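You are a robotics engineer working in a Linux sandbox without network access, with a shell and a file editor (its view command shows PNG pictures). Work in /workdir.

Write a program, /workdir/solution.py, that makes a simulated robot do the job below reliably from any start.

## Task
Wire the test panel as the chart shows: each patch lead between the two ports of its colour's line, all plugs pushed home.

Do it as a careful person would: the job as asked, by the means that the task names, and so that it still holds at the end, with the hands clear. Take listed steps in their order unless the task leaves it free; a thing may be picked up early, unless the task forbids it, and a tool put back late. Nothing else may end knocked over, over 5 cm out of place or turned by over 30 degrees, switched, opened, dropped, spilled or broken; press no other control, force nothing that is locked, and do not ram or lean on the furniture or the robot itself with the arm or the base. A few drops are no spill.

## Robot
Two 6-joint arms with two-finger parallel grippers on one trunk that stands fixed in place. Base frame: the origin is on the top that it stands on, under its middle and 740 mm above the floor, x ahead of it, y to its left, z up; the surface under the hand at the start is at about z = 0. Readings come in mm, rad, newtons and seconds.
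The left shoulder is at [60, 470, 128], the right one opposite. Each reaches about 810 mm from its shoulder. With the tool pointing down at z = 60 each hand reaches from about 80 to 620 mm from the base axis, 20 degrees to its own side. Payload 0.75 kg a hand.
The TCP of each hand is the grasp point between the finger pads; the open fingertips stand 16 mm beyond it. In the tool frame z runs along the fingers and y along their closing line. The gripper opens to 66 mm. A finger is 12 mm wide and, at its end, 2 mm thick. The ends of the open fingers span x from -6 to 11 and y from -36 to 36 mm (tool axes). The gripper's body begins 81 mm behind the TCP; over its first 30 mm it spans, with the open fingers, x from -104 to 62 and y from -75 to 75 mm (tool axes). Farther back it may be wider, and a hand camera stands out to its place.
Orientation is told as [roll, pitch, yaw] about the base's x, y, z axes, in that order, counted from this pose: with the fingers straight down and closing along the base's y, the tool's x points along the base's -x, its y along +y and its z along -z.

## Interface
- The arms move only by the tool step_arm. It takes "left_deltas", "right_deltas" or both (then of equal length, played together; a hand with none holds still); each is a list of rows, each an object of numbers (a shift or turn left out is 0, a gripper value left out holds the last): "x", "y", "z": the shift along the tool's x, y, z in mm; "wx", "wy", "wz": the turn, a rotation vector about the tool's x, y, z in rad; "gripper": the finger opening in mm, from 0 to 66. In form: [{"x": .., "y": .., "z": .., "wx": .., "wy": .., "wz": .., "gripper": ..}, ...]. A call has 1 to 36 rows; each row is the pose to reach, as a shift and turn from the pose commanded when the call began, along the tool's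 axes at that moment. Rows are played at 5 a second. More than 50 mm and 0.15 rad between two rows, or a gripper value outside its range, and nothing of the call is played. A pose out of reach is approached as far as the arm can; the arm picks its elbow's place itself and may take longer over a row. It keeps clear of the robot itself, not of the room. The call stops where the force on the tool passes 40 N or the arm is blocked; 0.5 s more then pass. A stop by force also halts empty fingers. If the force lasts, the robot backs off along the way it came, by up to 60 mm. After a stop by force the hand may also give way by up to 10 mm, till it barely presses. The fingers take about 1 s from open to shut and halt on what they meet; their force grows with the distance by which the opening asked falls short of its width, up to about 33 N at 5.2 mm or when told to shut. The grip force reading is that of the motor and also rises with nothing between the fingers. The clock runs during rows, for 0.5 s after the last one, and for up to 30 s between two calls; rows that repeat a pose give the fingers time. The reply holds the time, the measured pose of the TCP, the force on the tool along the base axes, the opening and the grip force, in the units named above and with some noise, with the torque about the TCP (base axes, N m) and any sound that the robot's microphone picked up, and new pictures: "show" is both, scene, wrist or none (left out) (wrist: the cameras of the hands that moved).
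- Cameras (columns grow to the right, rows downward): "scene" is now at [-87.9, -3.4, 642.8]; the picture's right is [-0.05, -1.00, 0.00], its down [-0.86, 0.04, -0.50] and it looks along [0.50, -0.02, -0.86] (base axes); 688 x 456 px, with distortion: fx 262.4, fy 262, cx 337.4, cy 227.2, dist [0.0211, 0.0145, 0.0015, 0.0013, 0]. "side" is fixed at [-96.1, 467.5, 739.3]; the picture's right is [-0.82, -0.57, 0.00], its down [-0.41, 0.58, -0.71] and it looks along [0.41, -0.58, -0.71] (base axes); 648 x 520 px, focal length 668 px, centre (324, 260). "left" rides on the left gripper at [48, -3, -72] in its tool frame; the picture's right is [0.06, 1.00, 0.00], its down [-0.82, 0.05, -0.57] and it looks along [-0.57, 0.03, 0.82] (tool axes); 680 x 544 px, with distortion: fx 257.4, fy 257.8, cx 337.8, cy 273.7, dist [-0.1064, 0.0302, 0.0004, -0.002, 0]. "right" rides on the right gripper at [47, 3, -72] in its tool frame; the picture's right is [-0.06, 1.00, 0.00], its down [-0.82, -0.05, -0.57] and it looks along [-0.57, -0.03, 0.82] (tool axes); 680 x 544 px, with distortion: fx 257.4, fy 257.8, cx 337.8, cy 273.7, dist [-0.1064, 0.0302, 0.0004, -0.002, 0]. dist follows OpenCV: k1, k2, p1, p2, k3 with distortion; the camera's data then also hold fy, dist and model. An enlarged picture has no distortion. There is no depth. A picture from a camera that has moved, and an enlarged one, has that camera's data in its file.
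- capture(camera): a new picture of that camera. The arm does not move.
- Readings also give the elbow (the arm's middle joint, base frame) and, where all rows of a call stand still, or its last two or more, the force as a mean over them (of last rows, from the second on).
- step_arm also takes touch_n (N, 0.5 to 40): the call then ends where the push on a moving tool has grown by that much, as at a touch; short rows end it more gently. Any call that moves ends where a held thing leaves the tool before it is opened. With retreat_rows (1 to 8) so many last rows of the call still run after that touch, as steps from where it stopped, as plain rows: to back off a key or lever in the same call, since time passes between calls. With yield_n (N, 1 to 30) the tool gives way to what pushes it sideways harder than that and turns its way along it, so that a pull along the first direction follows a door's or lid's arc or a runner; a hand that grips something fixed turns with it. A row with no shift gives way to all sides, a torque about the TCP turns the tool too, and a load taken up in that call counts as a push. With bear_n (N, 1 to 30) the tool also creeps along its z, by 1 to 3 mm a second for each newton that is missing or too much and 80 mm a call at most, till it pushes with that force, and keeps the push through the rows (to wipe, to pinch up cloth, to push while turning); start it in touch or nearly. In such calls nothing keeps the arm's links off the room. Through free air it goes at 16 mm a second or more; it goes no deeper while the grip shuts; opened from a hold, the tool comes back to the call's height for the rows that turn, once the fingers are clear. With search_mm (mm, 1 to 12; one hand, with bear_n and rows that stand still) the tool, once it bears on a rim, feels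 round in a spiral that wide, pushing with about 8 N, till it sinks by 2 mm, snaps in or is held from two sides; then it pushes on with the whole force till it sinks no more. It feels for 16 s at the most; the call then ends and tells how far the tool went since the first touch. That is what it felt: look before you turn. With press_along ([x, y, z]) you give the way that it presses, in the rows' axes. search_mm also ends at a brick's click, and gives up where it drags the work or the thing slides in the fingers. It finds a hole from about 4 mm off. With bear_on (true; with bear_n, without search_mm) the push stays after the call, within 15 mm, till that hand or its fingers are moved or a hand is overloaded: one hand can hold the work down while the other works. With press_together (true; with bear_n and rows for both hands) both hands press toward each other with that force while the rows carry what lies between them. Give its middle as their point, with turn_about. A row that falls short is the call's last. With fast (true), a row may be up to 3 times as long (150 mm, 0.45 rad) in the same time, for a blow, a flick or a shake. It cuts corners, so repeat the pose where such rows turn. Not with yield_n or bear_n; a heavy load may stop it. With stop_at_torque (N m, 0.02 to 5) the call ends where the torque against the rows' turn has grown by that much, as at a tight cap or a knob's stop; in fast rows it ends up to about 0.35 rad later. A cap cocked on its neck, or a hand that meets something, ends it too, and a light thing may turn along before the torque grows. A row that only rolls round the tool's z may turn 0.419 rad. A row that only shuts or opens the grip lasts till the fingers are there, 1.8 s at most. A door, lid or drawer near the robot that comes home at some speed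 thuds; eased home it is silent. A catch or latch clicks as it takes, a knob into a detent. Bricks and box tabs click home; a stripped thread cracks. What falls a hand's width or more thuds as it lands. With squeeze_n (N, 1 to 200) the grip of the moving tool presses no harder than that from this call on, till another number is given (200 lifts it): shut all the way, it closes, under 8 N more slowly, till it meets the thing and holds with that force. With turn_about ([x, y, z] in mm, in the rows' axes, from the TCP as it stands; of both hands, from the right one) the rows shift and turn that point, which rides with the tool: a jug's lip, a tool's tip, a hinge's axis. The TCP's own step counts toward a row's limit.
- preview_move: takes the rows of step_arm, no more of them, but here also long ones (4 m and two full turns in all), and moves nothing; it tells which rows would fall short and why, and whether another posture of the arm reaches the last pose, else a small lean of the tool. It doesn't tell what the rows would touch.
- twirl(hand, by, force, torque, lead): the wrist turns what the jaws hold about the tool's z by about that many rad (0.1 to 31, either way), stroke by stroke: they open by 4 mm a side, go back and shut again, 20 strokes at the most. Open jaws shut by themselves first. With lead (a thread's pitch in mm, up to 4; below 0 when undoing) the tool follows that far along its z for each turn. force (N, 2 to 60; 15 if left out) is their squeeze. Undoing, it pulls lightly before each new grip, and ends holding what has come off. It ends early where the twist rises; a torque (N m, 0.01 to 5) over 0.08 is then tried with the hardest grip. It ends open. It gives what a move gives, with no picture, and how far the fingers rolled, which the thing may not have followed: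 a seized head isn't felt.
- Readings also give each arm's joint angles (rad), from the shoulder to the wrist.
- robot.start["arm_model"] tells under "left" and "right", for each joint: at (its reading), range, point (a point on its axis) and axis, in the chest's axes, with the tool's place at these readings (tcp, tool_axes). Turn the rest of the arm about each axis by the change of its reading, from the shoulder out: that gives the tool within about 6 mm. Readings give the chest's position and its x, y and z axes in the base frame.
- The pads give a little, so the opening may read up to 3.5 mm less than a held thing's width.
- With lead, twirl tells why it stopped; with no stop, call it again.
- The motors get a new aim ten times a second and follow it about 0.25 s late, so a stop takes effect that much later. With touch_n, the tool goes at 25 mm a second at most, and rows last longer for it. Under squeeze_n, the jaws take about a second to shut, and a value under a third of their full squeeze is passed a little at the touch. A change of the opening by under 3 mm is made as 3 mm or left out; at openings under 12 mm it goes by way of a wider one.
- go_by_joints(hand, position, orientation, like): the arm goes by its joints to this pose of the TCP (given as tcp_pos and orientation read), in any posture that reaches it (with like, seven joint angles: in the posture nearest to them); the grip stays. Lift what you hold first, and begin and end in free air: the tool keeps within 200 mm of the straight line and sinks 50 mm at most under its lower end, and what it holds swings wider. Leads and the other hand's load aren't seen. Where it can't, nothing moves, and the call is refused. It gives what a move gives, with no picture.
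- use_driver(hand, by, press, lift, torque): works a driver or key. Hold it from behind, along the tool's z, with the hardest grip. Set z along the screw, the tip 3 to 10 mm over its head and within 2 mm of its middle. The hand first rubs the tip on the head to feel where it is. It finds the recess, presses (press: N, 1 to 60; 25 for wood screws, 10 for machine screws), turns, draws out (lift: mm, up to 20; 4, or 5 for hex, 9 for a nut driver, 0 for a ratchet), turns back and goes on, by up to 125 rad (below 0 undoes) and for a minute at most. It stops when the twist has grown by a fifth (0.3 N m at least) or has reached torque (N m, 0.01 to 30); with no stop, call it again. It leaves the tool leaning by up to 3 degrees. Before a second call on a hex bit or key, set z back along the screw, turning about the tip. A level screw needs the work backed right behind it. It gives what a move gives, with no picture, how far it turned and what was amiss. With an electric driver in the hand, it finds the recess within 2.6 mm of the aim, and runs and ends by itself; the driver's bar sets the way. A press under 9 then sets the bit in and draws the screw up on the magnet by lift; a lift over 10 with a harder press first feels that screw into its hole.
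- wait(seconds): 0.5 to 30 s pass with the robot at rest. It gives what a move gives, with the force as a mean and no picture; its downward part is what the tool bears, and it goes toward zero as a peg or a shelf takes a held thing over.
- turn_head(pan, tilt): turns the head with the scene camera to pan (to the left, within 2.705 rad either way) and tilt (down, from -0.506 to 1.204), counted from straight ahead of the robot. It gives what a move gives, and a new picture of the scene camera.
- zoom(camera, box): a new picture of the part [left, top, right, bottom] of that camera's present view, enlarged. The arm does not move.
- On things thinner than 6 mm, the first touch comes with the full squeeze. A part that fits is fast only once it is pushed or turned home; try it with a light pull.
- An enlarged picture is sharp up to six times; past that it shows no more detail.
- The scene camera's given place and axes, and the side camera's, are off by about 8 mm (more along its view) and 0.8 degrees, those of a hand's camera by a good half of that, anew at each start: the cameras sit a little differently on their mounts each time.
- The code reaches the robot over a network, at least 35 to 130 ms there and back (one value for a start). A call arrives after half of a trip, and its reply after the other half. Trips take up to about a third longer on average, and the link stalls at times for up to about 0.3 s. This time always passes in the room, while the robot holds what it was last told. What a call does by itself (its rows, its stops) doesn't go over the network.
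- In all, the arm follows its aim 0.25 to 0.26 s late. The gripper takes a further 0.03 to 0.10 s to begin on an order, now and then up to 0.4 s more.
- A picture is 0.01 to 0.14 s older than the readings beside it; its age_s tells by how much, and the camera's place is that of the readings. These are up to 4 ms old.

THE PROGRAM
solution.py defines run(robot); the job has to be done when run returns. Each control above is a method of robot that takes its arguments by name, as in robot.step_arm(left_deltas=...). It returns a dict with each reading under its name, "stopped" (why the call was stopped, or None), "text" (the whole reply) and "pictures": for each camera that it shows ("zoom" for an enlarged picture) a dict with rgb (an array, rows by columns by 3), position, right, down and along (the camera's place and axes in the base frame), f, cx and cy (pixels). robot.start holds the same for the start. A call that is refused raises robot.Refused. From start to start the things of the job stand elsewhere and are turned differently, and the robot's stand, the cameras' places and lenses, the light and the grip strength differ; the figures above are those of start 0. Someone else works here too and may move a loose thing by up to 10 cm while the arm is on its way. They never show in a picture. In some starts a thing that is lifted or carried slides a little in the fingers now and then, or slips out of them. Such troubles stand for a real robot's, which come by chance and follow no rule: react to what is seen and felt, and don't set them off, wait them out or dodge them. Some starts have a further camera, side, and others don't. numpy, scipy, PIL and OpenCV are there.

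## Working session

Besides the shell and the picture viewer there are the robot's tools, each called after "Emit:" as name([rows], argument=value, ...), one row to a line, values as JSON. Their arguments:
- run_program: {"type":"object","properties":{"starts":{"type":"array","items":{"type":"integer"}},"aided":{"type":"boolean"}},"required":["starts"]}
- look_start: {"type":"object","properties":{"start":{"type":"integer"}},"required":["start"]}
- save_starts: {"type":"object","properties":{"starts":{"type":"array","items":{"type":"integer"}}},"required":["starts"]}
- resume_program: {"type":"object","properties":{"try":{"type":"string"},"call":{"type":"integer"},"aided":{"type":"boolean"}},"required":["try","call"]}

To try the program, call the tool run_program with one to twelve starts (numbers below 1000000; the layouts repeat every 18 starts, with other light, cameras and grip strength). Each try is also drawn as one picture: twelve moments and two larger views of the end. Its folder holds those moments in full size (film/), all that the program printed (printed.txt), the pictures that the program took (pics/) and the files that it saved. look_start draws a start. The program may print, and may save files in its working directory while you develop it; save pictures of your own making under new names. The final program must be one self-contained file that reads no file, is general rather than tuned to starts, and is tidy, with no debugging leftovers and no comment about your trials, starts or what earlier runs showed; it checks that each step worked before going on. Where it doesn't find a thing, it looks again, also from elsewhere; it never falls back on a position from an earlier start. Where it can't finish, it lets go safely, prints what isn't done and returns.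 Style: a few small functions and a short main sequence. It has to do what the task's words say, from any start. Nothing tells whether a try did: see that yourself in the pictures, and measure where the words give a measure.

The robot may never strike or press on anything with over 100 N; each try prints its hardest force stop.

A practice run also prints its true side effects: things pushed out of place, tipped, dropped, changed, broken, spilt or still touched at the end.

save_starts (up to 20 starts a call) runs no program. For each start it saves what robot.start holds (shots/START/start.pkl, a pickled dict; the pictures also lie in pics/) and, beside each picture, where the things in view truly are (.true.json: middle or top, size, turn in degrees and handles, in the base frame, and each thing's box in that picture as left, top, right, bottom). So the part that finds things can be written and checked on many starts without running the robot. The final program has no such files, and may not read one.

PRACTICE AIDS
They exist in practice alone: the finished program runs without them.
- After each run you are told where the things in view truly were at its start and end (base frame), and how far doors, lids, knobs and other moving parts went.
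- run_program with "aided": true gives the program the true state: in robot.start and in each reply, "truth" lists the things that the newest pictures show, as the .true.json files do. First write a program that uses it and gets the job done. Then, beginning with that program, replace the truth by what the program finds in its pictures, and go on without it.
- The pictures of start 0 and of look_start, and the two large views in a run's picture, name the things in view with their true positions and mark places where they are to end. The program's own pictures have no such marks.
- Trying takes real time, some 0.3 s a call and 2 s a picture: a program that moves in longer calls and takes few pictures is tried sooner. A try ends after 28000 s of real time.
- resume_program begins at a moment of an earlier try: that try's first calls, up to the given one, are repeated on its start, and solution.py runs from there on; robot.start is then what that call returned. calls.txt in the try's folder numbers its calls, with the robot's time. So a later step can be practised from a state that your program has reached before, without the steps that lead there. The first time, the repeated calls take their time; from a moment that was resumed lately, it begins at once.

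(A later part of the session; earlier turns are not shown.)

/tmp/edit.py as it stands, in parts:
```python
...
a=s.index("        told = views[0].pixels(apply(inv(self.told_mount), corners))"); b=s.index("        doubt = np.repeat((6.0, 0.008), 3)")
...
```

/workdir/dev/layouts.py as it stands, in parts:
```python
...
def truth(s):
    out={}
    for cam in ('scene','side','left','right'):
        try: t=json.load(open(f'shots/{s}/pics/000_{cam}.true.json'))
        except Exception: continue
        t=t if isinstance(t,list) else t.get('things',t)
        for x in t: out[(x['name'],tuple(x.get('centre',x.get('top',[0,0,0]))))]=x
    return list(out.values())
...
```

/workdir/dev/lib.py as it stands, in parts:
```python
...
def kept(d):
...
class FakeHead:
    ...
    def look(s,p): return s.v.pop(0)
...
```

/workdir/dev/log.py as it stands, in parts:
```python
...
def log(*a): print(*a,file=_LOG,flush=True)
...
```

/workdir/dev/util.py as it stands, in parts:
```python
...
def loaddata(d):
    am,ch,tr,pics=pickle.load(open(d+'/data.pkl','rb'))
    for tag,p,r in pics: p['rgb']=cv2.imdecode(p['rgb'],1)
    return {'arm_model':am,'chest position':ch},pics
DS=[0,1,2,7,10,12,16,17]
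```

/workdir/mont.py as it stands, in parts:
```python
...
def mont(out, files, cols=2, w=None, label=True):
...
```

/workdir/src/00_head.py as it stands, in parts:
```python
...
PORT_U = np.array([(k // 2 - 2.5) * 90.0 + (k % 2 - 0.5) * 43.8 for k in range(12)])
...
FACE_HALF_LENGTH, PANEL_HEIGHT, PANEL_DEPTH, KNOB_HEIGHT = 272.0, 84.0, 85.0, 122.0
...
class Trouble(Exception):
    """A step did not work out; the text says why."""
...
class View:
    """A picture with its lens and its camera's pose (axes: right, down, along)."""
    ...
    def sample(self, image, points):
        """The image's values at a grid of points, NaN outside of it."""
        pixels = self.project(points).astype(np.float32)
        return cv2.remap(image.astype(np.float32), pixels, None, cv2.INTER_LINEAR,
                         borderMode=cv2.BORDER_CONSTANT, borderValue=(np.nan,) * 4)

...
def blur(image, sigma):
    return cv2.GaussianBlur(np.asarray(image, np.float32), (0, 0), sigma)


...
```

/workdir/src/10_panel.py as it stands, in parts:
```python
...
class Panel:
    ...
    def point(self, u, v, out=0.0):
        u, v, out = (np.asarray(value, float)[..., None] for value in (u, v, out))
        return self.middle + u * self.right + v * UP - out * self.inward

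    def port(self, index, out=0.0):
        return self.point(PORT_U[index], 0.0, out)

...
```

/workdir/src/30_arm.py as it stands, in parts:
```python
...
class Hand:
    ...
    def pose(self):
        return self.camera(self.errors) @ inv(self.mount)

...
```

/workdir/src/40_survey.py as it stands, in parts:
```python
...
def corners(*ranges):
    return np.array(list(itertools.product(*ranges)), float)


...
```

```bash
cd /workdir && cat src/40_survey.py src/50_skills.py dev/log.py dev/e11.py dev/e12.py dev/e13.py dev/lib.py
```

```text
# ---------------------------------------------------------------- the head camera

class Head:
    """The head camera, turned to the work once and then placed by the panel."""

    def __init__(self, robot, pan, tilt):
        self.robot = robot
        self.whole = View(robot.turn_head(pan=pan, tilt=tilt)["pictures"]["scene"])

    def look(self, points):
        """An enlarged picture that holds the points."""
        view = View(self.robot.zoom(camera="scene", box=self.whole.box(points))["pictures"]["zoom"])
        view.pose = self.whole.pose
        return view


def corners(*ranges):
    return np.array(list(itertools.product(*ranges)), float)


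def find_panel(robot):
    """The head camera's view of the work and the panel in it."""
    for pan, tilt in ((0.0, 0.95), (0.0, 0.85), (0.2, 0.95), (-0.2, 0.95)):
        head = Head(robot, pan, tilt)
        row = find_port_row(head.look(corners((340, 540), (-380, 420), (0, 60))))
        if row is None:
            continue
        panel = Panel(*row)
        views = [head.look(panel.point(*corners((u - 125, u + 125), (-55, 55)).T)) for u in (-185, 0, 185)]
        try:
            panel.photograph(views)
        except Trouble:
            continue
        head.whole.pose = views[0].pose
        return head, panel
    raise Trouble("the panel was not found")


def follow_panel(head, panel):
    """Find the panel's face again, for the panel may have slid on the mat."""
    view = head.look(panel.point(*corners((-380, 380), (-45, 45), (-100, 100)).T))
    fixed, lever = view.pose, view.pose[:3, 3] - panel.middle
    motions = np.array([[4, 0, 0, 0, 0, 0], [0, 4, 0, 0, 0, 0], 0.02 * np.r_[np.cross(UP, lever), UP]])
    doubt = motions.T @ motions + VIEW_DOUBT / 400
    if panel.register(view, doubt, (8, 6, 4, 4, 2, 2))[1] < 300:
        trials = []
        for ahead, turn in itertools.product(np.arange(-100, 101, 25), np.radians(np.arange(-24, 25, 3))):
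            view.pose = nudged(fixed, np.r_[rot(turn * UP) @ lever - lever + ahead * panel.inward, turn * UP])
            score, shift = panel.rough_shifts(view, 0.0, 260, 110)[0]
            trials.append((score, shifted(view.pose, shift - panel.inward * shift[2] * (lever @ panel.inward) / lever[2] - shift[2] * UP)))
        view.pose = max(trials, key=lambda trial: trial[0])[1]
        if panel.register(view, doubt, (8, 8, 6, 6, 4, 4, 2, 2))[1] < 300:
            raise Trouble("the panel's face is hidden")
    motion = fixed @ inv(view.pose)
    panel.place(np.r_[apply(motion, panel.middle)[:2], PORT_Z], panel.yaw + rotvec(motion[:3, :3])[2])


def panel_mask(view, panel):
    """The pixels of a view that show the panel or the things on it."""
    mask = np.zeros(view.rgb.shape[:2], np.uint8)
    for half, top, front in ((FACE_HALF_LENGTH + 1, PANEL_HEIGHT, 3.0), (FACE_HALF_LENGTH - 12, KNOB_HEIGHT, -15.0)):
        outline = view.project(panel.point(*corners((-half, half), (-PORT_Z, top - PORT_Z), (-PANEL_DEPTH, front)).T))
        cv2.fillConvexPoly(mask, cv2.convexHull(np.int32(outline)), 1)
    return mask > 0


class Survey:
    """What lies on the mat: a plan of each colour (1 mm a pixel) and the loose plugs."""

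    SEAMS = (-440.0, -100.0, 220.0, 580.0)

    def __init__(self, head, panel):
        self.grid = table_grid((50.0, 600.0), self.SEAMS[::3], RADIUS, 1.0)
        self.origin = self.grid[0, 0]
        self.views = [head.look(corners((70, 580), (low - 30, high + 30), (0,))) for low, high in zip(self.SEAMS, self.SEAMS[1:])]
        self.maps = []
        for view in self.views:
            seen = ~panel_mask(view, panel)
            self.maps.append({name: image * seen for name, image in colour_maps(view.rgb, mat_tint(view.rgb)).items()})
        strips = np.split(self.grid, np.int32(np.subtract(self.SEAMS[1:3], self.origin[1])), 1)
        self.plans = {name: np.nan_to_num(np.hstack([view.sample(maps[name], strip) for view, maps, strip
                                                     in zip(self.views, self.maps, strips)])) for name in self.maps[0]}
        self.plugs = {colour: self.find(colour) for colour in COLOURS}

    def cells(self, points):
        cells = np.rint(np.asarray(points)[..., :2] - self.origin[:2]).astype(int)
        return tuple(np.moveaxis(np.clip(cells, 0, np.array(self.grid.shape[:2]) - 1), -1, 0))

    def find(self, colour):
        """The plugs of a colour, the surest first; one without a cord is less sure."""
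        mask = np.uint8(self.plans[colour] > 0.5)
        thin = mask > cv2.dilate(cv2.morphologyEx(mask, cv2.MORPH_OPEN, np.ones((7, 7))), np.ones((7, 7)))
        parts = cv2.connectedComponents(cv2.dilate(mask, np.ones((9, 9))))[1]
        plugs = []
        for rough in find_plugs(self.plans[colour], self.plans["mat"], self.origin, colour)[:4]:
            which = np.searchsorted(self.SEAMS[1:3], rough.centre[1])
            plug = fit_plug(self.views[which], self.maps[which][colour], rough)
            cord = np.sum(thin & (parts == parts[self.cells(plug.centre)]))
            plug.score = (plug.score + rough.score) / 2 - 0.2 * ramp(cord, 200, 30)
            plugs.append(plug)
        return distinct(plugs, 0.6)


# ---------------------------------------------------------------- handling a plug

TILT = np.radians(20)
OPENING, TRAVEL_HEIGHT = 25.0, 150.0


def parked(hand):
    return pose(tool_axes(0.0, 0.0), (310.0, 550.0, 270.0) if hand.sign > 0 else (300.0, -400.0, 260.0))


def travel(hand, goal, **options):
    """Up, across and down again, the crossing as high as the arm reaches."""
    def raised(end):
        options = (shifted(end, max(height - end[2, 3], 0.0) * UP) for height in (150.0, 120.0, 95.0))
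        return next(filter(hand.reaches, options), end)

    hand.move(raised(hand.pose), raised(goal), goal, step=35.0, **options)


def calibrate(hand):
    """Learn the arm's errors from views of the panel's face, and the camera's place from the fingertips."""
    views, lost = [], True
    for aside, out, height, yaw, tilt, roll in ((130, 80, 170, 0, 40, 0), (200, 90, 120, -30, 30, 0), (0, 80, 110, 0, 30, -20),
                                                (120, 130, 110, 30, 20, 0), (200, 100, 120, 0, 15, 0)):
        turn = tool_axes(hand.panel.yaw + hand.sign * np.radians(yaw), np.radians(tilt), hand.sign * np.radians(roll))
        hand.move(pose(turn, (hand.panel.middle[0] - out, hand.sign * aside, height)), step=35.0, grip=66.0)
        lost = not hand.locate(hand.look(), lost) and lost
        views.append(hand.look([198, 130, 478, 320]))
    if lost:
        raise Trouble(f"the {hand.side} hand's camera does not find the panel")
    hand.find_fingertips(views)
    hand.move(parked(hand), step=40.0)


def grasp_pose(plug, tilt):
    """The tool's pose that holds a lying plug by its middle, the fingertips down on the mat."""
    turn = tool_axes(plug.yaw, tilt)
    depth = FINGER_TIP - (RADIUS - FINGER_HALF_WIDTH * np.sin(tilt)) / np.cos(tilt)
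    return pose(turn, plug.centre - depth * turn[:, 2])


def sight(hand, plug):
    """The plug as the hand's camera finds it now, at its expected place or else nearby."""
    view = hand.look()
    hand.locate(view)
    view.pose = hand.camera(hand.errors)
    likeness = colour_maps(view.rgb, mat_tint(view.rgb))[plug.colour]
    found = fit_plug(view, likeness, plug)
    if found.score < 0.75 or np.linalg.norm(found.centre - plug.centre) > 8:
        raise Trouble(f"the {plug.colour} plug is no longer where it was seen")
    return found


def pick(hand, plug, tilt):
    """Take a lying plug between the fingertips."""
    travel(hand, shifted(grasp_pose(plug, tilt), 60 * UP), grip=OPENING)
    plug = sight(hand, plug)
    hand.move(shifted(grasp_pose(plug, tilt), 26 * UP), step=12.0)
    plug = sight(hand, plug)
    grasp = grasp_pose(plug, tilt)
    hand.move(shifted(grasp, 16 * UP), step=6.0)
    hand.move(shifted(grasp, 7 * UP), step=6.0)
    hand.move(shifted(grasp, -1.0 * UP), step=4.0, free=False)
    return plug


import pickle, time
np.set_printoptions(precision=1,suppress=True,linewidth=200)
_LOG=open('log.txt','w'); KEPT=[]
def log(*a): print(*a,file=_LOG,flush=True)
def keep(tag,view,**extra):
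    d=dict(view.__dict__); d['rgb']=cv2.imencode('.png',view.rgb)[1]; KEPT.append((tag,d,extra))
def dump(): pickle.dump(KEPT,open('kept.pkl','wb'))
def tw(a,b): return twist_to(a,b)*[1,1,1,57.3,57.3,57.3]
def tplugs(r,c): return [(t['centre'],t['yaw'],t['tilt']) for t in r.get('truth',[]) if t['name']==c+' panel plug']
CHART={'black':(0,4),'red':(1,2),'yellow':(3,6),'white':(5,8),'green':(7,11),'blue':(9,10)}
BOX=[268,150,408,310]
def snap(tag,hand,plug,held,port=None):
    keep(tag,hand.look(BOX),colour=plug.colour,mount=hand.mount,held=held,port=port,width=hand.width,side=hand.side)
def film(robot,tag):
    try: keep('film',View(robot.capture(camera='side')['pictures']['side']),name=tag)
    except Exception as e: keep('film',View(robot.capture(camera='scene')['pictures']['scene']),name=tag)
def take(hand,plug,tilt=TILT):
    plug=pick(hand,plug,tilt); log(plug.colour,plug.centre,round(np.degrees(plug.yaw)),round(plug.score,2),'at grasp',tw(hand.pose,grasp_pose(plug,tilt)))
    held=inv(hand.pose)@pose(rot(plug.yaw*UP),plug.centre); held[1,3]=0
    hand.set_grip(0); hand.set_grip(0); log(' width',hand.width,held[:3,3]); snap('shut',hand,plug,held)
    hand.move(shifted(hand.pose,45*UP),step=12); snap('lifted',hand,plug,held)
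    return plug,held
def P3(held,yaw,p,roll=0): return pose(rot(yaw*UP)@rot((roll,0,0)),p)@inv(held)
def put(hand,held,p,yaw=0):
    hand.move(P3(held,yaw,(*p,50)),step=20); hand.move(P3(held,yaw,(*p,RADIUS+2)),step=8,free=False); hand.set_grip(OPENING)
    hand.move(shifted(hand.pose,60*UP),step=15); travel(hand,parked(hand),step=35)
def hang(hand,plug,T,Q):
    robot=hand.robot
    plug,held=take(hand,plug)
    hand.move(P3(held,0,(300,plug.centre[1],200)),P3(held,0,(300,plug.centre[1],350)),step=20); film(robot,'up'); log('  up',tplugs(robot.capture(camera='scene'),plug.colour),hand.pose[:3,3])
    hand.move(P3(held,0,(330,T[1],350)),P3(held,0,(T[0]+20,T[1],350)),step=20); film(robot,'over'); snap('hang',hand,plug,held); log('  over',tplugs(robot.capture(camera='scene'),plug.colour),hand.pose[:3,3])
    for p in ((T[0]+20,T[1],310),(T[0]-40,T[1],265),(T[0]-110,T[1],170),(T[0]-110,Q[1],120)):
        hand.move(P3(held,0,p),step=15); film(robot,str(p)); log('  ',p,tplugs(robot.capture(camera='scene'),plug.colour))
    put(hand,held,Q); film(robot,'laid')
def heard(hand): return [l[-24:] for l in hand.reading['text'].split('\n') if 'heard' in l or 'first touch' in l]
def plug_in(hand,plug,port,roll,variant):
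    P=hand.panel; plug,held=take(hand,plug); roll=np.radians(roll)*hand.sign
    def at(out): return P3(held,P.yaw,P.port(port,out+PIN_TIP),roll)
    def tip(tag):
        v=hand.look(); g=v.pose; W,n=P.register(v,np.diag(np.repeat((3,.02),3)**2))
        log('  ',tag,n,'tip',P.local(apply(v.pose@inv(hand.mount)@held,[PIN_TIP,0,0]))-[PORT_U[port],0,0],'F',hand.reading[hand.side+'_wrist_force'],note,[t for t in tplugs(hand.reading,plug.colour) if t[0][2]>35]); snap(tag,hand,plug,held,port)
    for out in (90,70,50):
        if hand.joints_for(shifted(at(out),30*UP)) is not None: break
    hand.move(shifted(at(out),30*UP),step=20); hand.move(shifted(at(40),10*UP),step=12); snap('far',hand,plug,held,port)
    for out in (22,12,8,5,2):
        hand.move(at(out),step=6); v=hand.look(); g=v.pose; ok=hand.locate(v); e=P.local(apply(hand.pose@held,[PIN_TIP,0,0]))-[PORT_U[port],0,0]
        if out in (12,2): snap('near%d'%out,hand,plug,held,port)
    log('  port',port,'variant',variant,'tip',e)
    def way(up): return hand.pose[:3,:3].T@(P.inward+up*UP)
    def bear(n,up=0,rows=3,**k):
        hand.play_rows(np.zeros((rows,6)),bear_n=n,press_along=[float(a) for a in way(up)],**k); hand.lead=np.zeros(6); return heard(hand),(hand.reading['stopped'] or '')[30:70]
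    def push(d,up):
        hand.play_rows([np.r_[way(up)*k,0,0,0] for k in np.r_[np.arange(3,d+1,3),d,d]]); n=heard(hand),(hand.reading['stopped'] or '')[30:70]; return n
    note=bear(30 if variant=='C' else 12 if variant in 'DE' else 22,search_mm=3); tip('searched')
    if variant=='A':
        note=bear(30,rows=10); tip('pushed')
    if variant=='D':
        note=bear(30,0.2,rows=10); tip('pushed')
    if variant in 'BE':
        for k in range(4):
            note=push(9,0.3 if variant=='E' else 0); tip('pushed')
            if note[0] or note[1]: break
        hand.play_rows([np.r_[-way(0.3 if variant=='E' else 0)*9*(k+1)*.7,0,0,0]]*3); note=''; tip('eased'); hand.lead=np.zeros(6)
    hand.set_grip(OPENING); note=''; tip('open')
    hand.move(shifted(hand.pose,-6*P.inward+45*UP),step=10); snap('left',hand,plug,held,port)
    travel(hand,parked(hand),step=35)
def run(robot):
  try:
    P0=Panel(np.array([400.,0,42.5]),0.); hands=[Hand(robot,s,P0) for s in ('left','right')]
    for h in hands: h.move(parked(h),step=35)
    head,P=find_panel(robot)
    for h in hands: h.panel=P; calibrate(h); log(h.side,h.errors[:3],np.degrees(h.errors[6:12]),tw(h.mount,h.told_mount))
    KEPT.append(('panel',dict(middle=P.middle,yaw=P.yaw,face=P.face),{})); log(P.middle)
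    L,R=hands
    def relay(hand,plug,p): plug,held=take(hand,plug); put(hand,held,p)
    for colour,hand,side,act,*args in (('red',L,1,hang,(440,410),(400,365)),('black',R,1,relay,(310,-45)),('black',L,1,hang,(440,505),(400,460)),
          ('blue',R,-1,plug_in,10,0,'A'),('blue',R,-1,plug_in,9,0,'B'),('green',R,-1,plug_in,11,0,'C'),('green',L,-1,plug_in,7,-10,'D'),
          ('white',L,-1,plug_in,8,-25,'E'),('white',L,-1,plug_in,5,0,'A'),('yellow',L,-1,plug_in,6,0,'B'),('yellow',L,-1,plug_in,3,0,'C'),
          ('red',L,-1,plug_in,2,0,'D'),('red',L,-1,plug_in,1,0,'E'),('black',L,-1,plug_in,4,0,'D'),('black',L,-1,plug_in,0,0,'E')):
        S=Survey(head,P); log({c:[(p.centre[:2].round().tolist(),round(np.degrees(p.yaw)),float(round(p.score,2))) for p in S.plugs[c]] for c in (colour,)})
        for v in S.views: keep('survey',v)
        try: act(hand,max([p for p in S.plugs[colour][:2] if p.score>.75],key=lambda p:side*p.centre[1]),*args)
        except (Trouble,ValueError) as e:
            log('TROUBLE',e); hand.set_grip(OPENING); travel(hand,parked(hand),step=35)
  finally: dump()
def hang(hand,plug,T,Q):
    robot=hand.robot
    plug,held=take(hand,plug)
    def high(p): return next(g for g in (P3(held,0,p,-hand.sign*np.radians(r)) for r in (0,20,30,40,50)) if hand.reaches(g))
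    hand.move(high((300,plug.centre[1],200)),high((300,plug.centre[1],350)),step=20); film(robot,'up'); log('  up',tplugs(robot.capture(camera='scene'),plug.colour),hand.pose[:3,3])
    hand.move(high((330,T[1],350)),high((T[0]+20,T[1],350)),step=20); film(robot,'over'); snap('hang',hand,plug,held); log('  over',tplugs(robot.capture(camera='scene'),plug.colour),hand.pose[:3,3])
    for p in ((T[0]+20,T[1],310),(T[0]-40,T[1],265),(T[0]-110,T[1],170),(T[0]-110,Q[1],120)):
        hand.move(high(p),step=15); film(robot,str(p)); log('  ',p,tplugs(robot.capture(camera='scene'),plug.colour))
    put(hand,held,Q); film(robot,'laid')
def film(robot,tag): keep('film',View(robot.capture(camera='scene')['pictures']['scene']),name=tag)
def put(hand,held,p,yaw=0):
    hand.move(P3(held,yaw,(*p,50)),step=20); hand.move(P3(held,yaw,(*p,RADIUS+2)),step=8,free=False); hand.set_grip(OPENING)
    hand.move(shifted(hand.pose,60*UP),step=15); travel(hand,parked(hand))
def plug_in(hand,plug,port,roll,variant,up):
    P=hand.panel; plug,held=take(hand,plug); roll=np.radians(roll)*hand.sign
    def at(out): return P3(held,P.yaw,P.port(port,out+PIN_TIP),roll)
    def tip(tag,note=''):
        r=hand.reading; v=hand.look(); g=v.pose; W,n=P.register(v,np.diag(np.repeat((3,.02),3)**2))
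        tr=[t for t in tplugs(hand.reading,plug.colour) if t[0][2]>35]
        log('  ',tag,n,'tip',P.local(apply(v.pose@inv(hand.mount)@held,[PIN_TIP,0,0]))-[PORT_U[port],0,0],'off',tw(v.pose,g)[:3],'F',r.get(hand.side+'_mean force'),note,sorted(tr,key=lambda t:abs(t[0][1]-P.port(port)[1]))[:1])
    for out in (90,70,50):
        if hand.reaches(shifted(at(out),30*UP)): break
    hand.move(shifted(at(out),30*UP),step=20); hand.move(shifted(at(40),10*UP),step=12); snap('far',hand,plug,held,port)
    for out in (22,12,8,5,2):
        hand.move(at(out),step=6); v=hand.look(); g=v.pose; ok=hand.locate(v); e=P.local(apply(hand.pose@held,[PIN_TIP,0,0]))-[PORT_U[port],0,0]
        if out in (12,2): snap('near%d'%out,hand,plug,held,port)
    log('  port',port,'variant',variant,up,'tip',e)
    def way(up): return hand.pose[:3,:3].T@(P.inward+up*UP)
    def said(): return heard(hand),(hand.reading['stopped'] or '')[30:60]
    hand.play_rows(np.zeros((3,6)),bear_n=10,search_mm=3,press_along=[float(a) for a in way(0)]); hand.lead=np.zeros(6)
    tip('searched',said()); snap('searched',hand,plug,held,port)
    if variant=='rim':
        hand.set_grip(18); tip('let go'); d=-(BODY_HALF+8)
        hand.move(at(-10-d),step=6); hand.move(at(-10-d),step=6); hand.set_grip(0); hand.set_grip(0); tip('on sleeve',hand.width); snap('sleeve',hand,plug,held,port)
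    cmd=hand.chain.forward(hand.joints+hand.lead)[0]; total=np.zeros(3); w=way(up)
    for k in range(14):
        d=w*(8 if k==0 else 4); total+=d; cmd=cmd@pose(np.eye(3),d); hand.play_rows([np.r_[d,0,0,0]]*4); r=hand.reading
        KEPT.append(('push',dict(side=hand.side,port=port,joints=hand.joints,cmd=hand.chain.solve(cmd,hand.joints),J=hand.chain.forward(hand.joints)[1],F=r.get(hand.side+'_mean force'),f=r[hand.side+'_wrist_force'],M=r[hand.side+'_ft_torque']),{}))
        note=said(); tip('push%d'%(8+4*k),note)
        if note[0] or note[1] or -r[hand.side+'_wrist_force'][0]>33: break
    snap('pushed',hand,plug,held,port)
    if not note[1]: hand.play_rows([np.r_[-total*.4,0,0,0],np.r_[-total*.75,0,0,0]])
    hand.lead=np.zeros(6); hand.set_grip(OPENING); tip('open'); snap('open',hand,plug,held,port)
    hand.move(shifted(hand.pose,-6*P.inward+45*UP),step=10); snap('left',hand,plug,held,port)
    travel(hand,parked(hand))
def run(robot):
  try:
    P0=Panel(np.array([400.,0,42.5]),0.); hands=[Hand(robot,s,P0) for s in ('left','right')]
    for h in hands: h.move(parked(h),step=35)
    head,P=find_panel(robot); follow_panel(head,P)
    for h in hands: h.panel=P; calibrate(h); log(h.side,h.errors[:3],np.degrees(h.errors[6:12]),tw(h.mount,h.told_mount))
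    KEPT.append(('panel',dict(middle=P.middle,yaw=P.yaw,face=P.face),{})); log(P.middle)
    L,R=hands
    def relay(hand,plug,p): plug,held=take(hand,plug); put(hand,held,p)
    for colour,hand,side,act,*args in (('red',L,1,hang,(440,410),(400,365)),('black',R,1,relay,(310,-45)),('black',L,1,hang,(440,495),(400,450)),
          ('blue',R,-1,plug_in,10,0,'grip',0),('blue',R,-1,plug_in,9,0,'grip',.25),('green',R,-1,plug_in,11,0,'rim',.1),('green',R,-1,plug_in,7,0,'grip',.12),
          ('white',L,-1,plug_in,8,-35,'grip',.12),('white',L,-1,plug_in,5,0,'rim',.12),('yellow',L,-1,plug_in,6,-15,'grip',.25),('yellow',L,-1,plug_in,3,0,'grip',0),
          ('red',L,-1,plug_in,2,0,'rim',.2),('red',L,-1,plug_in,1,0,'grip',.2),('black',L,-1,plug_in,4,0,'grip',.35),('black',L,-1,plug_in,0,0,'grip',.1)):
        follow_panel(head,P); S=Survey(head,P); log(P.middle,round(np.degrees(P.yaw),2),{c:[(p.centre[:2].round().tolist(),round(np.degrees(p.yaw)),float(round(p.score,2))) for p in S.plugs[c]] for c in (colour,)})
        for v in S.views: keep('survey',v)
        try: act(hand,max([p for p in S.plugs[colour][:2] if p.score>.8],key=lambda p:side*p.centre[1]),*args)
        except (Trouble,ValueError) as e:
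            log('TROUBLE',e); hand.set_grip(OPENING); travel(hand,parked(hand))
  finally: dump()
def plug_in(hand,plug,port,roll,variant,up):
    P=hand.panel; plug,held=take(hand,plug); roll=np.radians(roll)*hand.sign
    def at(out): return P3(held,P.yaw,P.port(port,out+PIN_TIP),roll)
    def tip(): return P.local(apply(hand.pose@held,[PIN_TIP,0,0]))-[PORT_U[port],0,0]
    for out in (90,70,50):
        if hand.reaches(shifted(at(out),30*UP)): break
    hand.move(shifted(at(out),30*UP),step=20); hand.move(shifted(at(40),10*UP),step=12); snap('far',hand,plug,held,port)
    for out in (22,12,8,5,2):
        hand.move(at(out),step=6); v=hand.look(); g=v.pose; ok=hand.locate(v)
        if out in (12,2): snap('near%d'%out,hand,plug,held,port)
    log('  port',port,'tip',tip(),'ang',tw(hand.pose,at(2))[3:])
    force=0
    for k in range(22):
        d=tip()[2]; hand.press(at(d-2),P.port(port),P.inward,force); r=hand.reading; e=tip()
        tr=[t for t in tplugs(hand.robot.capture(camera=hand.side),plug.colour) if t[0][2]>35] if k%2==0 or heard(hand) else []
        log('   ',force,e,tw(hand.pose,at(2))[3:],np.round(r.get(hand.side+'_mean force'),0),heard(hand),sorted(tr,key=lambda t:abs(t[0][1]-P.port(port)[1]))[:1])
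        if heard(hand) or force>=21: break
        if d-e[2]<0.7: force+=3
    snap('pushed',hand,plug,held,port)
    hand.press(hand.pose,P.port(port),P.inward,-2); hand.set_grip(OPENING); snap('open',hand,plug,held,port)
    hand.move(shifted(hand.pose,-6*P.inward+45*UP),step=10,free=False); snap('left',hand,plug,held,port)
    travel(hand,parked(hand))
import glob,sys
import time
sys.path.insert(0,'/workdir'); sys.path.insert(0,'/workdir/dev')
for _f in sorted(glob.glob('/workdir/src/*.py')): exec(compile(open(_f).read(),_f,'exec'))
from util import *; from mont import mont
np.set_printoptions(precision=2,suppress=True,linewidth=200)
def kept(d):
    out=[]
    for tag,dd,ex in pickle.load(open(d+'/kept.pkl','rb')):
        if 'rgb' in dd:
            v=View.__new__(View); v.__dict__.update(dd); v.rgb=cv2.imdecode(dd['rgb'],1)
        elif tag=='panel': v=Panel(dd['middle'],dd['yaw']); v.face=dd['face']
        else: v=dd
        out.append((tag,v,ex))
    return out
def bgr(v,g=1.0): return np.uint8(255*(v.rgb[:,:,::-1]/255.)**g).copy()
class FakeHead:
    def __init__(s,views): s.v=list(views)
    def look(s,p): return s.v.pop(0)
PAL={'red':(0,0,255),'yellow':(0,220,255),'green':(0,200,0),'blue':(255,80,0),'white':(255,255,255),'black':(200,0,200),'mat':(50,50,50)}
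def draw_survey(S):
    im=np.uint8(np.clip(sum(S.plans[c][...,None]*PAL[c] for c in PAL),0,255))
    r,l=(np.nan_to_num(v.sample(v.rgb,S.grid)) for v in S.views[:2]); ph=np.uint8(255*(np.where(S.grid[...,1:2]<0,r,l)[:,:,::-1]/255)**.8)
    im,ph=im[::-1,::-1].copy(),ph[::-1,::-1].copy(); H,W=im.shape[:2]
    for c in COLOURS:
        for p in S.plugs[c]:
            a,b=[(int(W-1-(q[1]-S.origin[1])),int(H-1-(q[0]-S.origin[0]))) for q in p.at(np.array([0,32.]))]
            cv2.line(ph,a,b,(255,0,255),1); cv2.putText(ph,f'{p.score:.2f}',(a[0]-14,a[1]+22),0,.4,PAL[c])
    return np.hstack([ph,im])
class FakeRobot:
    def __init__(s,n=0): s.start=pickle.load(open(f'/workdir/shots/{n}/start.pkl','rb'))
```

```bash
cd /workdir && ls runs/017_start15 runs/016* | head -40 && cat dev/util.py dev/build.sh mont.py dev/layouts.py dev/e14.py && cat > /tmp/c.py <<'EOF'
import sys; sys.path.insert(0,'dev'); from lib import *
K=kept('runs/017_start15')
print([t for t,_,_ in K][:20])
for t,v,e in K:
    if t=='chart': cv2.imwrite('view/chart.png',bgr(v)); print(v.rgb.shape)
EOF
python3 /tmp/c.py
```

```text
runs/016_start15:
calls.txt
film
film.png
kept.pkl
log.txt
pics
printed.txt
solution.py

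runs/017_start15:
calls.txt
film
film.png
kept.pkl
log.txt
pics
printed.txt
solution.py
import json, numpy as np, cv2
def loadpic(f):
    d=json.load(open(f.replace('.png','.json'))); d['rgb']=cv2.imread(f)[:,:,::-1].copy()
    for k in ('position','right','down','along'): d[k]=np.array(d[k])
    return d
import pickle
def loaddata(d):
    am,ch,tr,pics=pickle.load(open(d+'/data.pkl','rb'))
    for tag,p,r in pics: p['rgb']=cv2.imdecode(p['rgb'],1)
    return {'arm_model':am,'chest position':ch},pics
DS=[0,1,2,7,10,12,16,17]
#!/bin/bash
# build.sh [dev files...] : production source followed by development overrides
cd /workdir; cat src/*.py "$@" > solution.py; python3 -m py_compile solution.py
import sys, cv2, numpy as np
def mont(out, files, cols=2, w=None, label=True):
    ims=[]
    for f in files:
        im=cv2.imread(f) if isinstance(f,str) else f
        if w: im=cv2.resize(im,(w,int(im.shape[0]*w/im.shape[1])),interpolation=cv2.INTER_AREA)
        if label and isinstance(f,str): im=im.copy(); cv2.putText(im,f.split('/')[-1],(3,14),0,0.5,(0,255,255),1)
        ims.append(im)
    H=max(i.shape[0] for i in ims); W=max(i.shape[1] for i in ims)
    rows=(len(ims)+cols-1)//cols
    M=np.zeros((rows*H,cols*W,3),np.uint8)
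    for k,i in enumerate(ims): M[k//cols*H:k//cols*H+i.shape[0],k%cols*W:k%cols*W+i.shape[1]]=i
    cv2.imwrite(out,M)
if __name__=='__main__':
    mont(sys.argv[1],sys.argv[4:],int(sys.argv[2]),int(sys.argv[3]) or None)
import json,sys
sys.path.insert(0,'dev'); from lib import *
def truth(s):
    out={}
    for cam in ('scene','side','left','right'):
        try: t=json.load(open(f'shots/{s}/pics/000_{cam}.true.json'))
        except Exception: continue
        t=t if isinstance(t,list) else t.get('things',t)
        for x in t: out[(x['name'],tuple(x.get('centre',x.get('top',[0,0,0]))))]=x
    return list(out.values())
if __name__=='__main__':
  names=set()
  for s in range(18):
    T=truth(s); line=''
    for c in ('yellow','white','green','red','black','blue'):
        P=sorted([x for x in T if x['name']==c+' panel plug'],key=lambda x:-x['centre'][1])
        line+=c[:3]+' '+' '.join(f"({p['centre'][0]:.0f},{p['centre'][1]:.0f},{p['yaw']+90:.0f})" for p in P)+' '
    print(s,line); names|={x['name'] for x in T}
  print(names)
def run(robot):
  try:
    P0=Panel(np.array([400.,0,42.5]),0.); hands=[Hand(robot,s,P0) for s in ('left','right')]
    for h in hands: h.move(parked(h),step=35)
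    head,P=find_panel(robot); follow_panel(head,P)
    L=hands[0]; L.panel=P; calibrate(L); S=Survey(head,P)
    keep('chart',head.look(corners((520,560),(-280,360),(80,340))))
    for c in ('yellow','white'):
        p=S.plugs[c][0]
        g=pose(tool_axes(p.yaw,np.radians(-10)),[0,0,0]); cam=(g@L.mount)[:3,3]
        g[:3,3]=p.centre+[0,0,135]-cam; travel(L,g,grip=66); L.settle(g,1)
        v=L.look(); L.locate(v); v.pose=L.camera(L.errors); keep('top',L.look(v.box(p.at(np.array([-34.,34]))[:,None]+[[0,-20,0],[0,20,0]])),plug=(p.centre,p.yaw),truth=tplugs(L.reading,c),err=L.errors)
  finally: dump()
['chart', 'top', 'top']
(452, 688, 3)
```

View /workdir/view/chart.png

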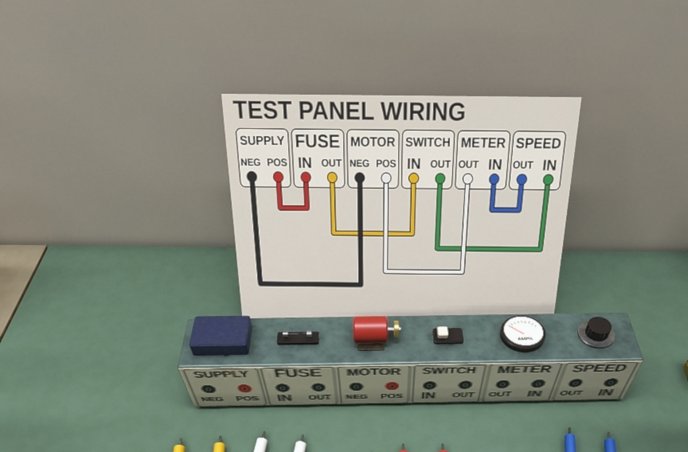

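View /workdir/start0/pics/000_scene.png

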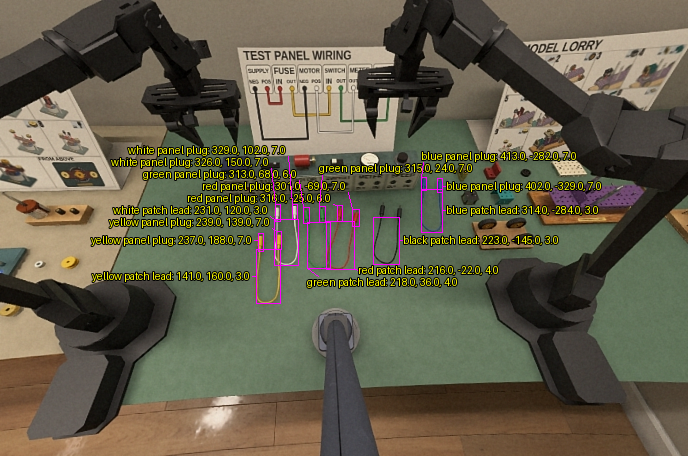

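```bash
cd /workdir && cat > /tmp/c.py <<'EOF'
import sys; sys.path.insert(0,'dev'); from lib import *
ims=[]
for s in DS:
    st,pics=loaddata(f'runs/008_start{s}')
    v=View(pics[2][1])
    u,z=np.meshgrid(np.arange(330,-300,-0.75),np.arange(340,80,-0.75))
    grid=np.stack([np.full_like(u,540),u,z],-1)
    ims.append(np.uint8(np.nan_to_num(v.sample(v.rgb,grid)))[:,:,::-1])
    print(s,v.rgb.shape,v.focal,v.pose[:3,3])
mont('view/a.png',ims,2,600)
EOF
python3 /tmp/c.py; python3 dev/layouts.py; python3 - <<'EOF'
import sys; sys.path.insert(0,'/workdir/dev'); sys.path.insert(0,'/workdir')
import os; os.chdir('/workdir')
from layouts import truth
for s in range(18):
    print(s,[(x['name'],x.get('centre',x.get('top')),x.get('yaw'),x.get('size')) for x in truth(s) if 'plug' not in x['name'] and 'lead' not in x['name'] and ('panel' in x['name'] or 'chart' in x['name'])])
EOF
```

```text
0 (452, 688, 3) [704.1 704.1] [-81.1   0.1 650. ]
1 (452, 688, 3) [703.5 703.5] [-81.2  -0.1 649.8]
2 (452, 688, 3) [704.8 704.8] [-81.1   0.1 649.9]
7 (452, 688, 3) [704.6 704.6] [-81.2   0.1 649.9]
10 (452, 688, 3) [703.9 703.9] [-81.1   0.1 649.9]
12 (452, 688, 3) [702.6 702.6] [-81.1  -0.1 649.9]
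16 (452, 688, 3) [702.7 702.7] [-81.1   0.2 649.8]
17 (452, 688, 3) [703.9 703.9] [-81.1  -0.1 650. ]
0 yel (237,188,2) (239,139,1) whi (326,150,3) (329,102,4) gre (313,68,7) (315,24,4) red (316,-25,-11) (301,-69,-16) bla  blu (413,-282,-13) (402,-329,-13) 
1 yel (314,227,-4) (310,179,-4) whi (369,141,-3) (367,93,-3) gre (359,56,8) (366,8,8) red (397,-24,-1) (396,-72,-1) bla  blu (309,-205,10) (317,-252,10) 
2 yel (311,181,6) (316,133,6) whi (384,216,9) (391,169,9) gre (391,99,-4) (388,51,-4) red (358,19,-1) (357,-29,-1) bla  blu (290,-165,16) (303,-211,16) 
3 yel (329,331,0) (329,283,0) whi (299,193,-20) (283,148,-20) gre (308,105,9) (316,57,8) red (322,12,-23) (303,-32,-23) bla  blu (310,-158,-9) (303,-205,-9) 
4 yel (298,281,-2) (297,233,-2) whi (302,176,-14) (291,130,-14) gre (323,58,-18) (308,13,-18) red (306,-35,-17) (292,-81,-17) bla  blu (332,-240,17) (346,-286,17) 
5 yel (399,328,-15) (386,282,-15) whi (291,141,-17) (277,95,-17) gre (378,123,11) (387,76,11) red (362,25,11) (371,-22,11) bla  blu (364,-186,23) (382,-230,23) 
6 yel (370,345,-29) (347,303,-29) whi (381,261,3) (384,213,3) gre (361,166,-12) (351,119,-12) red (377,73,-8) (370,26,-8) bla  blu (378,-138,3) (380,-186,3) 
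7 yel (310,251,8) (317,204,8) whi (294,148,3) (296,101,4) gre (316,56,28) (341,15,31) red (336,-40,-21) (313,-83,-19) bla  blu (268,-215,10) (276,-262,10) 
8 yel (349,242,-19) (333,196,-19) whi (332,154,-6) (326,106,-6) gre (342,72,-4) (339,24,-4) red (297,-18,-7) (291,-66,-7) bla  blu (276,-246,12) (286,-293,12) 
9 yel (297,259,29) (319,217,29) whi (275,149,4) (279,101,4) gre (343,62,4) (347,15,4) red (286,-29,12) (296,-76,12) bla  blu (331,-238,14) (342,-285,14) 
10 yel (327,248,-34) (300,208,-34) whi (374,170,6) (379,123,6) gre (373,67,18) (387,21,18) red (380,-46,5) (384,-93,5) bla  blu (335,-206,4) (338,-254,4) 
11 yel (338,243,-15) (326,197,-15) whi (357,159,-3) (355,111,-3) gre (341,67,9) (348,20,9) red (355,-31,26) (374,-76,26) bla  blu (329,-239,-18) (315,-284,-18) 
12 yel (348,248,-16) (335,202,-16) whi (343,151,-7) (337,104,-7) gre (313,65,-16) (299,19,-16) red (324,-38,3) (326,-86,3) bla  blu (308,-237,-18) (306,-283,-16) 
13 yel (390,295,-25) (370,252,-25) whi (351,155,-1) (351,107,-1) gre (388,60,3) (390,12,3) red (388,-35,-2) (387,-83,-2) bla  blu (350,-237,11) (359,-284,11) 
14 yel (344,328,15) (337,272,8) whi (375,219,-18) (361,173,-17) gre (390,111,0) (390,63,0) red (338,34,-1) (337,-14,-1) bla  blu (352,-179,22) (370,-224,22) 
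15 yel (309,252,5) (313,204,5) whi (320,156,-5) (316,108,-5) gre (283,63,11) (292,16,11) red (304,-18,1) (305,-66,1) bla  blu (331,-220,-7) (325,-268,-7) 
16 yel (295,295,-13) (284,249,-13) whi (301,190,-19) (286,144,-19) gre (339,100,5) (344,52,5) red (299,8,-3) (297,-40,-3) bla  blu (330,-215,-14) (319,-262,-14) 
17 yel (264,251,-3) (261,203,-3) whi (319,162,17) (332,116,17) gre (343,52,-3) (341,4,-3) red (310,-42,-9) (303,-89,-9) bla  blu (440,-288,32) (465,-328,32) 
{'blue patch lead', 'white patch lead', 'yellow panel plug', 'green patch lead', 'red panel plug', 'yellow patch lead', 'blue panel plug', 'green panel plug', 'black patch lead', 'red patch lead', 'white panel plug'}
0 []
1 []
2 []
3 []
4 []
5 []
6 []
7 []
8 []
9 []
10 []
11 []
12 []
13 []
14 []
15 []
16 []
17 []
```

View /workdir/view/a.png

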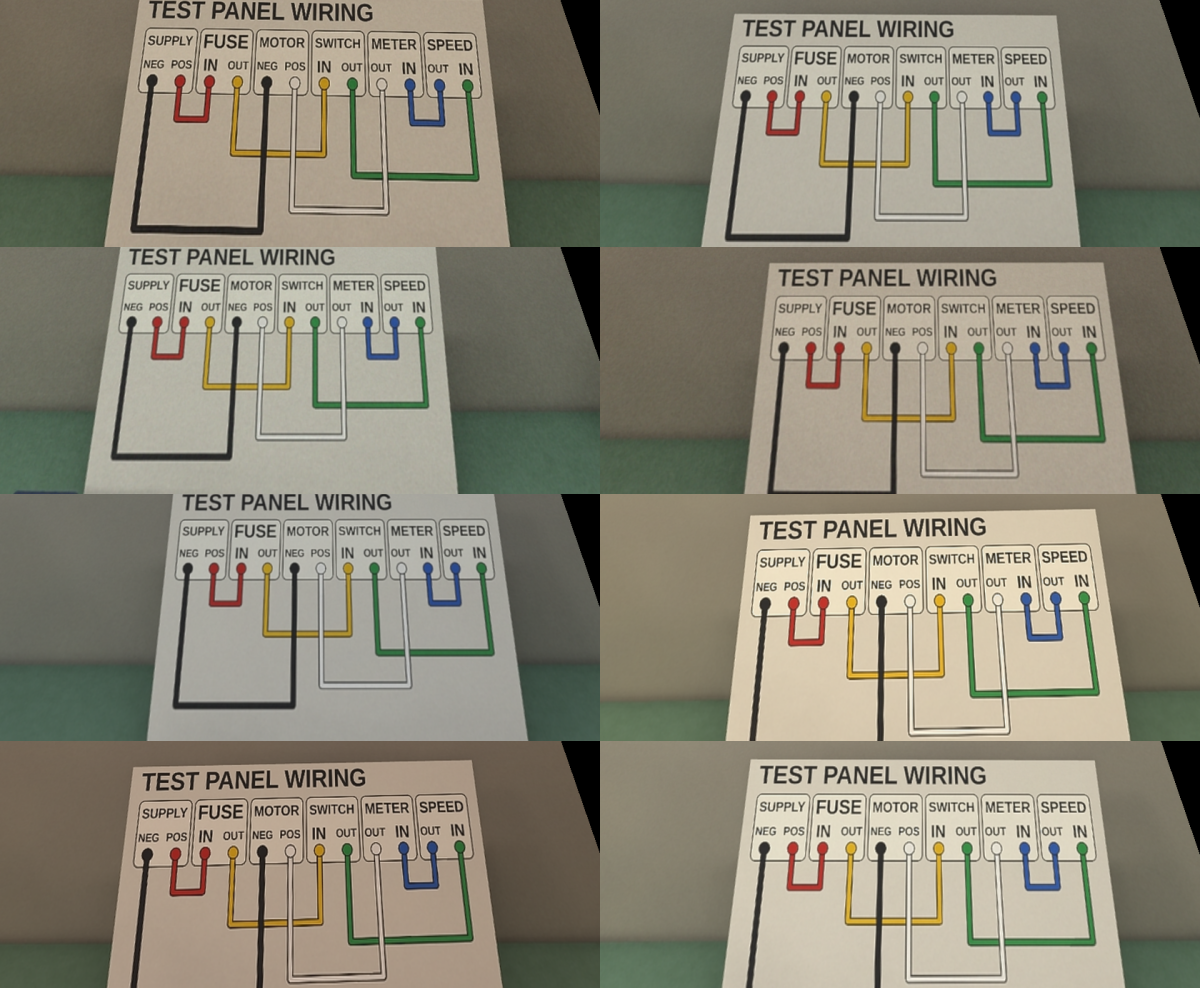

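```bash
cd /workdir && cat > src/45_chart.py <<'EOF'


# ---------------------------------------------------------------- the chart

# How much darker than the paper each line's colour is printed, as logarithms of red, green and blue.
INKS = {"red": (0.1, 1.3, 1.3), "yellow": (0.0, 0.25, 1.3), "green": (1.3, 0.35, 0.9),
        "blue": (1.2, 0.8, 0.05), "white": (0.0, 0.0, 0.0), "black": (1.5, 1.5, 1.5)}
DOT_RADIUS = 5.0


def chart_dots(view, distance):
    """The colours of the chart's row of twelve dots, from the left; none if the row does not show."""
    radius = DOT_RADIUS * view.focal[0] / distance
    level = np.log(blur(view.rgb, 0.12 * radius) + 12)
    ink = blur(cv2.morphologyEx(level, cv2.MORPH_CLOSE, np.ones((int(5 * radius),) * 2)), radius) - level
    dark = np.minimum(ink.max(2), 0.4)
    rim = cv2.dilate(dark, np.ones((3, 3)))
    ways = [np.array([np.sin(angle), np.cos(angle)]) * radius for angle in np.radians(np.arange(-30, 211, 30))]
    response = blur(np.sort([ndimage.shift(rim, way, order=1) - ndimage.shift(dark, 1.6 * way, order=1) for way in ways], 0)[:3].mean(0), 0.7)
    dots = np.argwhere((response > 0.1) & (response == cv2.dilate(response, np.ones((7, 7)))))
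    near, best = cv2.dilate(response, np.ones((5, 5))), (0.08, None)
    for first, last in itertools.permutations(dots, 2):
        rise, run = last - first
        if run > 3 * abs(rise) and 40 < run / radius < 90:
            row = tuple(np.rint(np.linspace(first, last, len(PORT_U))).astype(int).T)
            best = max(best, (np.sort(near[row])[:4].mean(), row), key=lambda match: match[0])
    if best[1] is None:
        return []
    return [min(INKS, key=lambda name: np.linalg.norm(dot - INKS[name])) for dot in blur(ink, 0.2 * radius)[best[1]]]


def read_chart(head, panel):
    """The colour that belongs in each port."""
    for half, top in ((240, 300), (300, 340), (200, 270), (380, 400)):
        board = panel.point(*corners((-half, half), (60, top), (-PANEL_DEPTH - 70,)).T)
        view = head.look(board)
        colours = chart_dots(view, np.linalg.norm(board.mean(0) - view.pose[:3, 3]))
        if colours and all(colours.count(colour) == 2 for colour in colours):
            return colours
    raise Trouble("the chart could not be read")
EOF
cat > /tmp/c.py <<'EOF'
import sys; sys.path.insert(0,'dev'); from lib import *
V=[View(loaddata(f'runs/008_start{s}')[1][2][1]) for s in DS]+[v for t,v,e in kept('runs/017_start15') if t=='chart']
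import lib
src=open('src/45_chart.py').read().replace("    if best[1] is None:","    global DBG; DBG=(response,ink,best,near,len(dots))\n    if best[1] is None:")
exec(src)
ims=[];A=[]
for v in V:
  for d in (700,780,860):
    t=time.time(); c=chart_dots(v,d); r,ink,b,near,n=DBG
    print(d,n,''.join(x[0] if x!='black' else 'k' for x in c),round(b[0],2),near[b[1]] if b[1] else '',round(time.time()-t,2))
    if d==780: ims.append(np.uint8(np.clip(r*700,0,255))[...,None].repeat(3,2)); A.append(blur(ink,1)[b[1]])
print(np.mean(A,0),np.std(A,0).max(1))
mont('view/a.png',ims[:4],2,600)
EOF
python3 /tmp/c.py
```

```text
700 94 krrykwygwbbg 0.28 [0.3  0.29 0.31 0.29 0.31 0.26 0.31 0.31 0.27 0.3  0.31 0.31] 0.18
780 124 krrykwygwbbg 0.16 [0.2  0.2  0.2  0.2  0.2  0.12 0.17 0.23 0.14 0.22 0.2  0.19] 0.19
860 153 wwwwwwwwwwww 0.13 [0.19 0.13 0.15 0.13 0.15 0.18 0.18 0.13 0.15 0.14 0.13 0.13] 0.21
700 135 krrykwygwbbg 0.34 [0.35 0.35 0.35 0.35 0.35 0.33 0.35 0.35 0.32 0.34 0.35 0.36] 0.19
780 134 krrykwygwbbg 0.26 [0.28 0.28 0.29 0.27 0.29 0.24 0.28 0.31 0.24 0.29 0.27 0.27] 0.19
860 156 krrykwygwbbg 0.13 [0.17 0.17 0.2  0.17 0.18 0.11 0.16 0.2  0.1  0.19 0.16 0.17] 0.21
700 124 krrykwygwbbg 0.34 [0.36 0.34 0.36 0.35 0.35 0.32 0.35 0.35 0.33 0.35 0.35 0.36] 0.17
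780 140 krrykwygwbbg 0.26 [0.28 0.26 0.3  0.29 0.3  0.23 0.27 0.31 0.26 0.3  0.28 0.28] 0.19
860 143 gwggwwwggwgw 0.14 [0.15 0.18 0.16 0.2  0.14 0.16 0.16 0.19 0.14 0.16 0.13 0.16] 0.19
700 124 krrykwygwbbg 0.31 [0.36 0.35 0.36 0.35 0.36 0.28 0.35 0.35 0.29 0.34 0.34 0.34] 0.18
780 136 krrykwygwbbg 0.21 [0.29 0.28 0.29 0.27 0.29 0.19 0.24 0.27 0.19 0.27 0.26 0.24] 0.18
860 145 gwwwwwwwwwww 0.13 [0.15 0.15 0.19 0.17 0.15 0.09 0.17 0.18 0.17 0.18 0.16 0.18] 0.2
700 119 krrykwygwbbg 0.34 [0.37 0.36 0.36 0.36 0.35 0.32 0.36 0.36 0.33 0.36 0.36 0.35] 0.18
780 147 krrykwygwbbg 0.24 [0.29 0.26 0.28 0.27 0.28 0.23 0.27 0.28 0.23 0.29 0.28 0.26] 0.19
860 163 bwwwbwwbwwgw 0.13 [0.15 0.13 0.18 0.17 0.14 0.12 0.18 0.15 0.16 0.18 0.15 0.17] 0.21
700 109 krrykwygwbbg 0.3 [0.32 0.33 0.33 0.32 0.31 0.29 0.33 0.33 0.3  0.31 0.31 0.33] 0.17
780 118 krrykwygwbbg 0.19 [0.23 0.22 0.25 0.23 0.23 0.15 0.21 0.25 0.17 0.24 0.22 0.22] 0.19
860 134 wwgwgwgwwwww 0.12 [0.15 0.18 0.16 0.12 0.13 0.17 0.12 0.14 0.11 0.11 0.15 0.14] 0.2
700 84 krrykwygwbbg 0.28 [0.31 0.31 0.32 0.32 0.29 0.27 0.31 0.3  0.27 0.3  0.3  0.32] 0.17
780 115 krrykwygwbbg 0.19 [0.23 0.21 0.25 0.22 0.23 0.17 0.22 0.25 0.18 0.24 0.22 0.26] 0.18
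860 130 wwwwwgwwwwww 0.14 [0.15 0.19 0.17 0.17 0.13 0.11 0.16 0.18 0.18 0.15 0.17 0.16] 0.19
700 115 krrykwygwbbg 0.32 [0.35 0.35 0.35 0.34 0.35 0.31 0.34 0.34 0.31 0.33 0.34 0.35] 0.17
780 123 krrykwygwbbg 0.21 [0.24 0.26 0.26 0.23 0.26 0.17 0.24 0.25 0.19 0.27 0.25 0.24] 0.18
860 150 gwgwwwgggwgw 0.13 [0.14 0.16 0.15 0.18 0.12 0.16 0.17 0.17 0.14 0.18 0.12 0.16] 0.2
700 127 krrykwygwbbg 0.29 [0.32 0.32 0.33 0.31 0.34 0.26 0.31 0.32 0.27 0.33 0.31 0.31] 0.19
780 126 krrykwygwbbg 0.15 [0.22 0.19 0.21 0.18 0.22 0.13 0.17 0.21 0.14 0.22 0.18 0.21] 0.18
860 146 gwgwbwwwwwww 0.12 [0.1  0.14 0.16 0.17 0.12 0.16 0.19 0.15 0.15 0.17 0.11 0.17] 0.21
[[1.4  1.39 1.34]
 [0.24 1.32 1.35]
 [0.24 1.32 1.35]
 [0.07 0.26 1.49]
 [1.39 1.38 1.33]
 [0.03 0.03 0.03]
 [0.08 0.27 1.52]
 [1.25 0.46 0.98]
 [0.03 0.03 0.03]
 [1.3  0.85 0.25]
 [1.3  0.85 0.26]
 [1.25 0.46 0.98]] [0.03 0.04 0.03 0.07 0.04 0.03 0.06 0.03 0.03 0.03 0.03 0.03]
```

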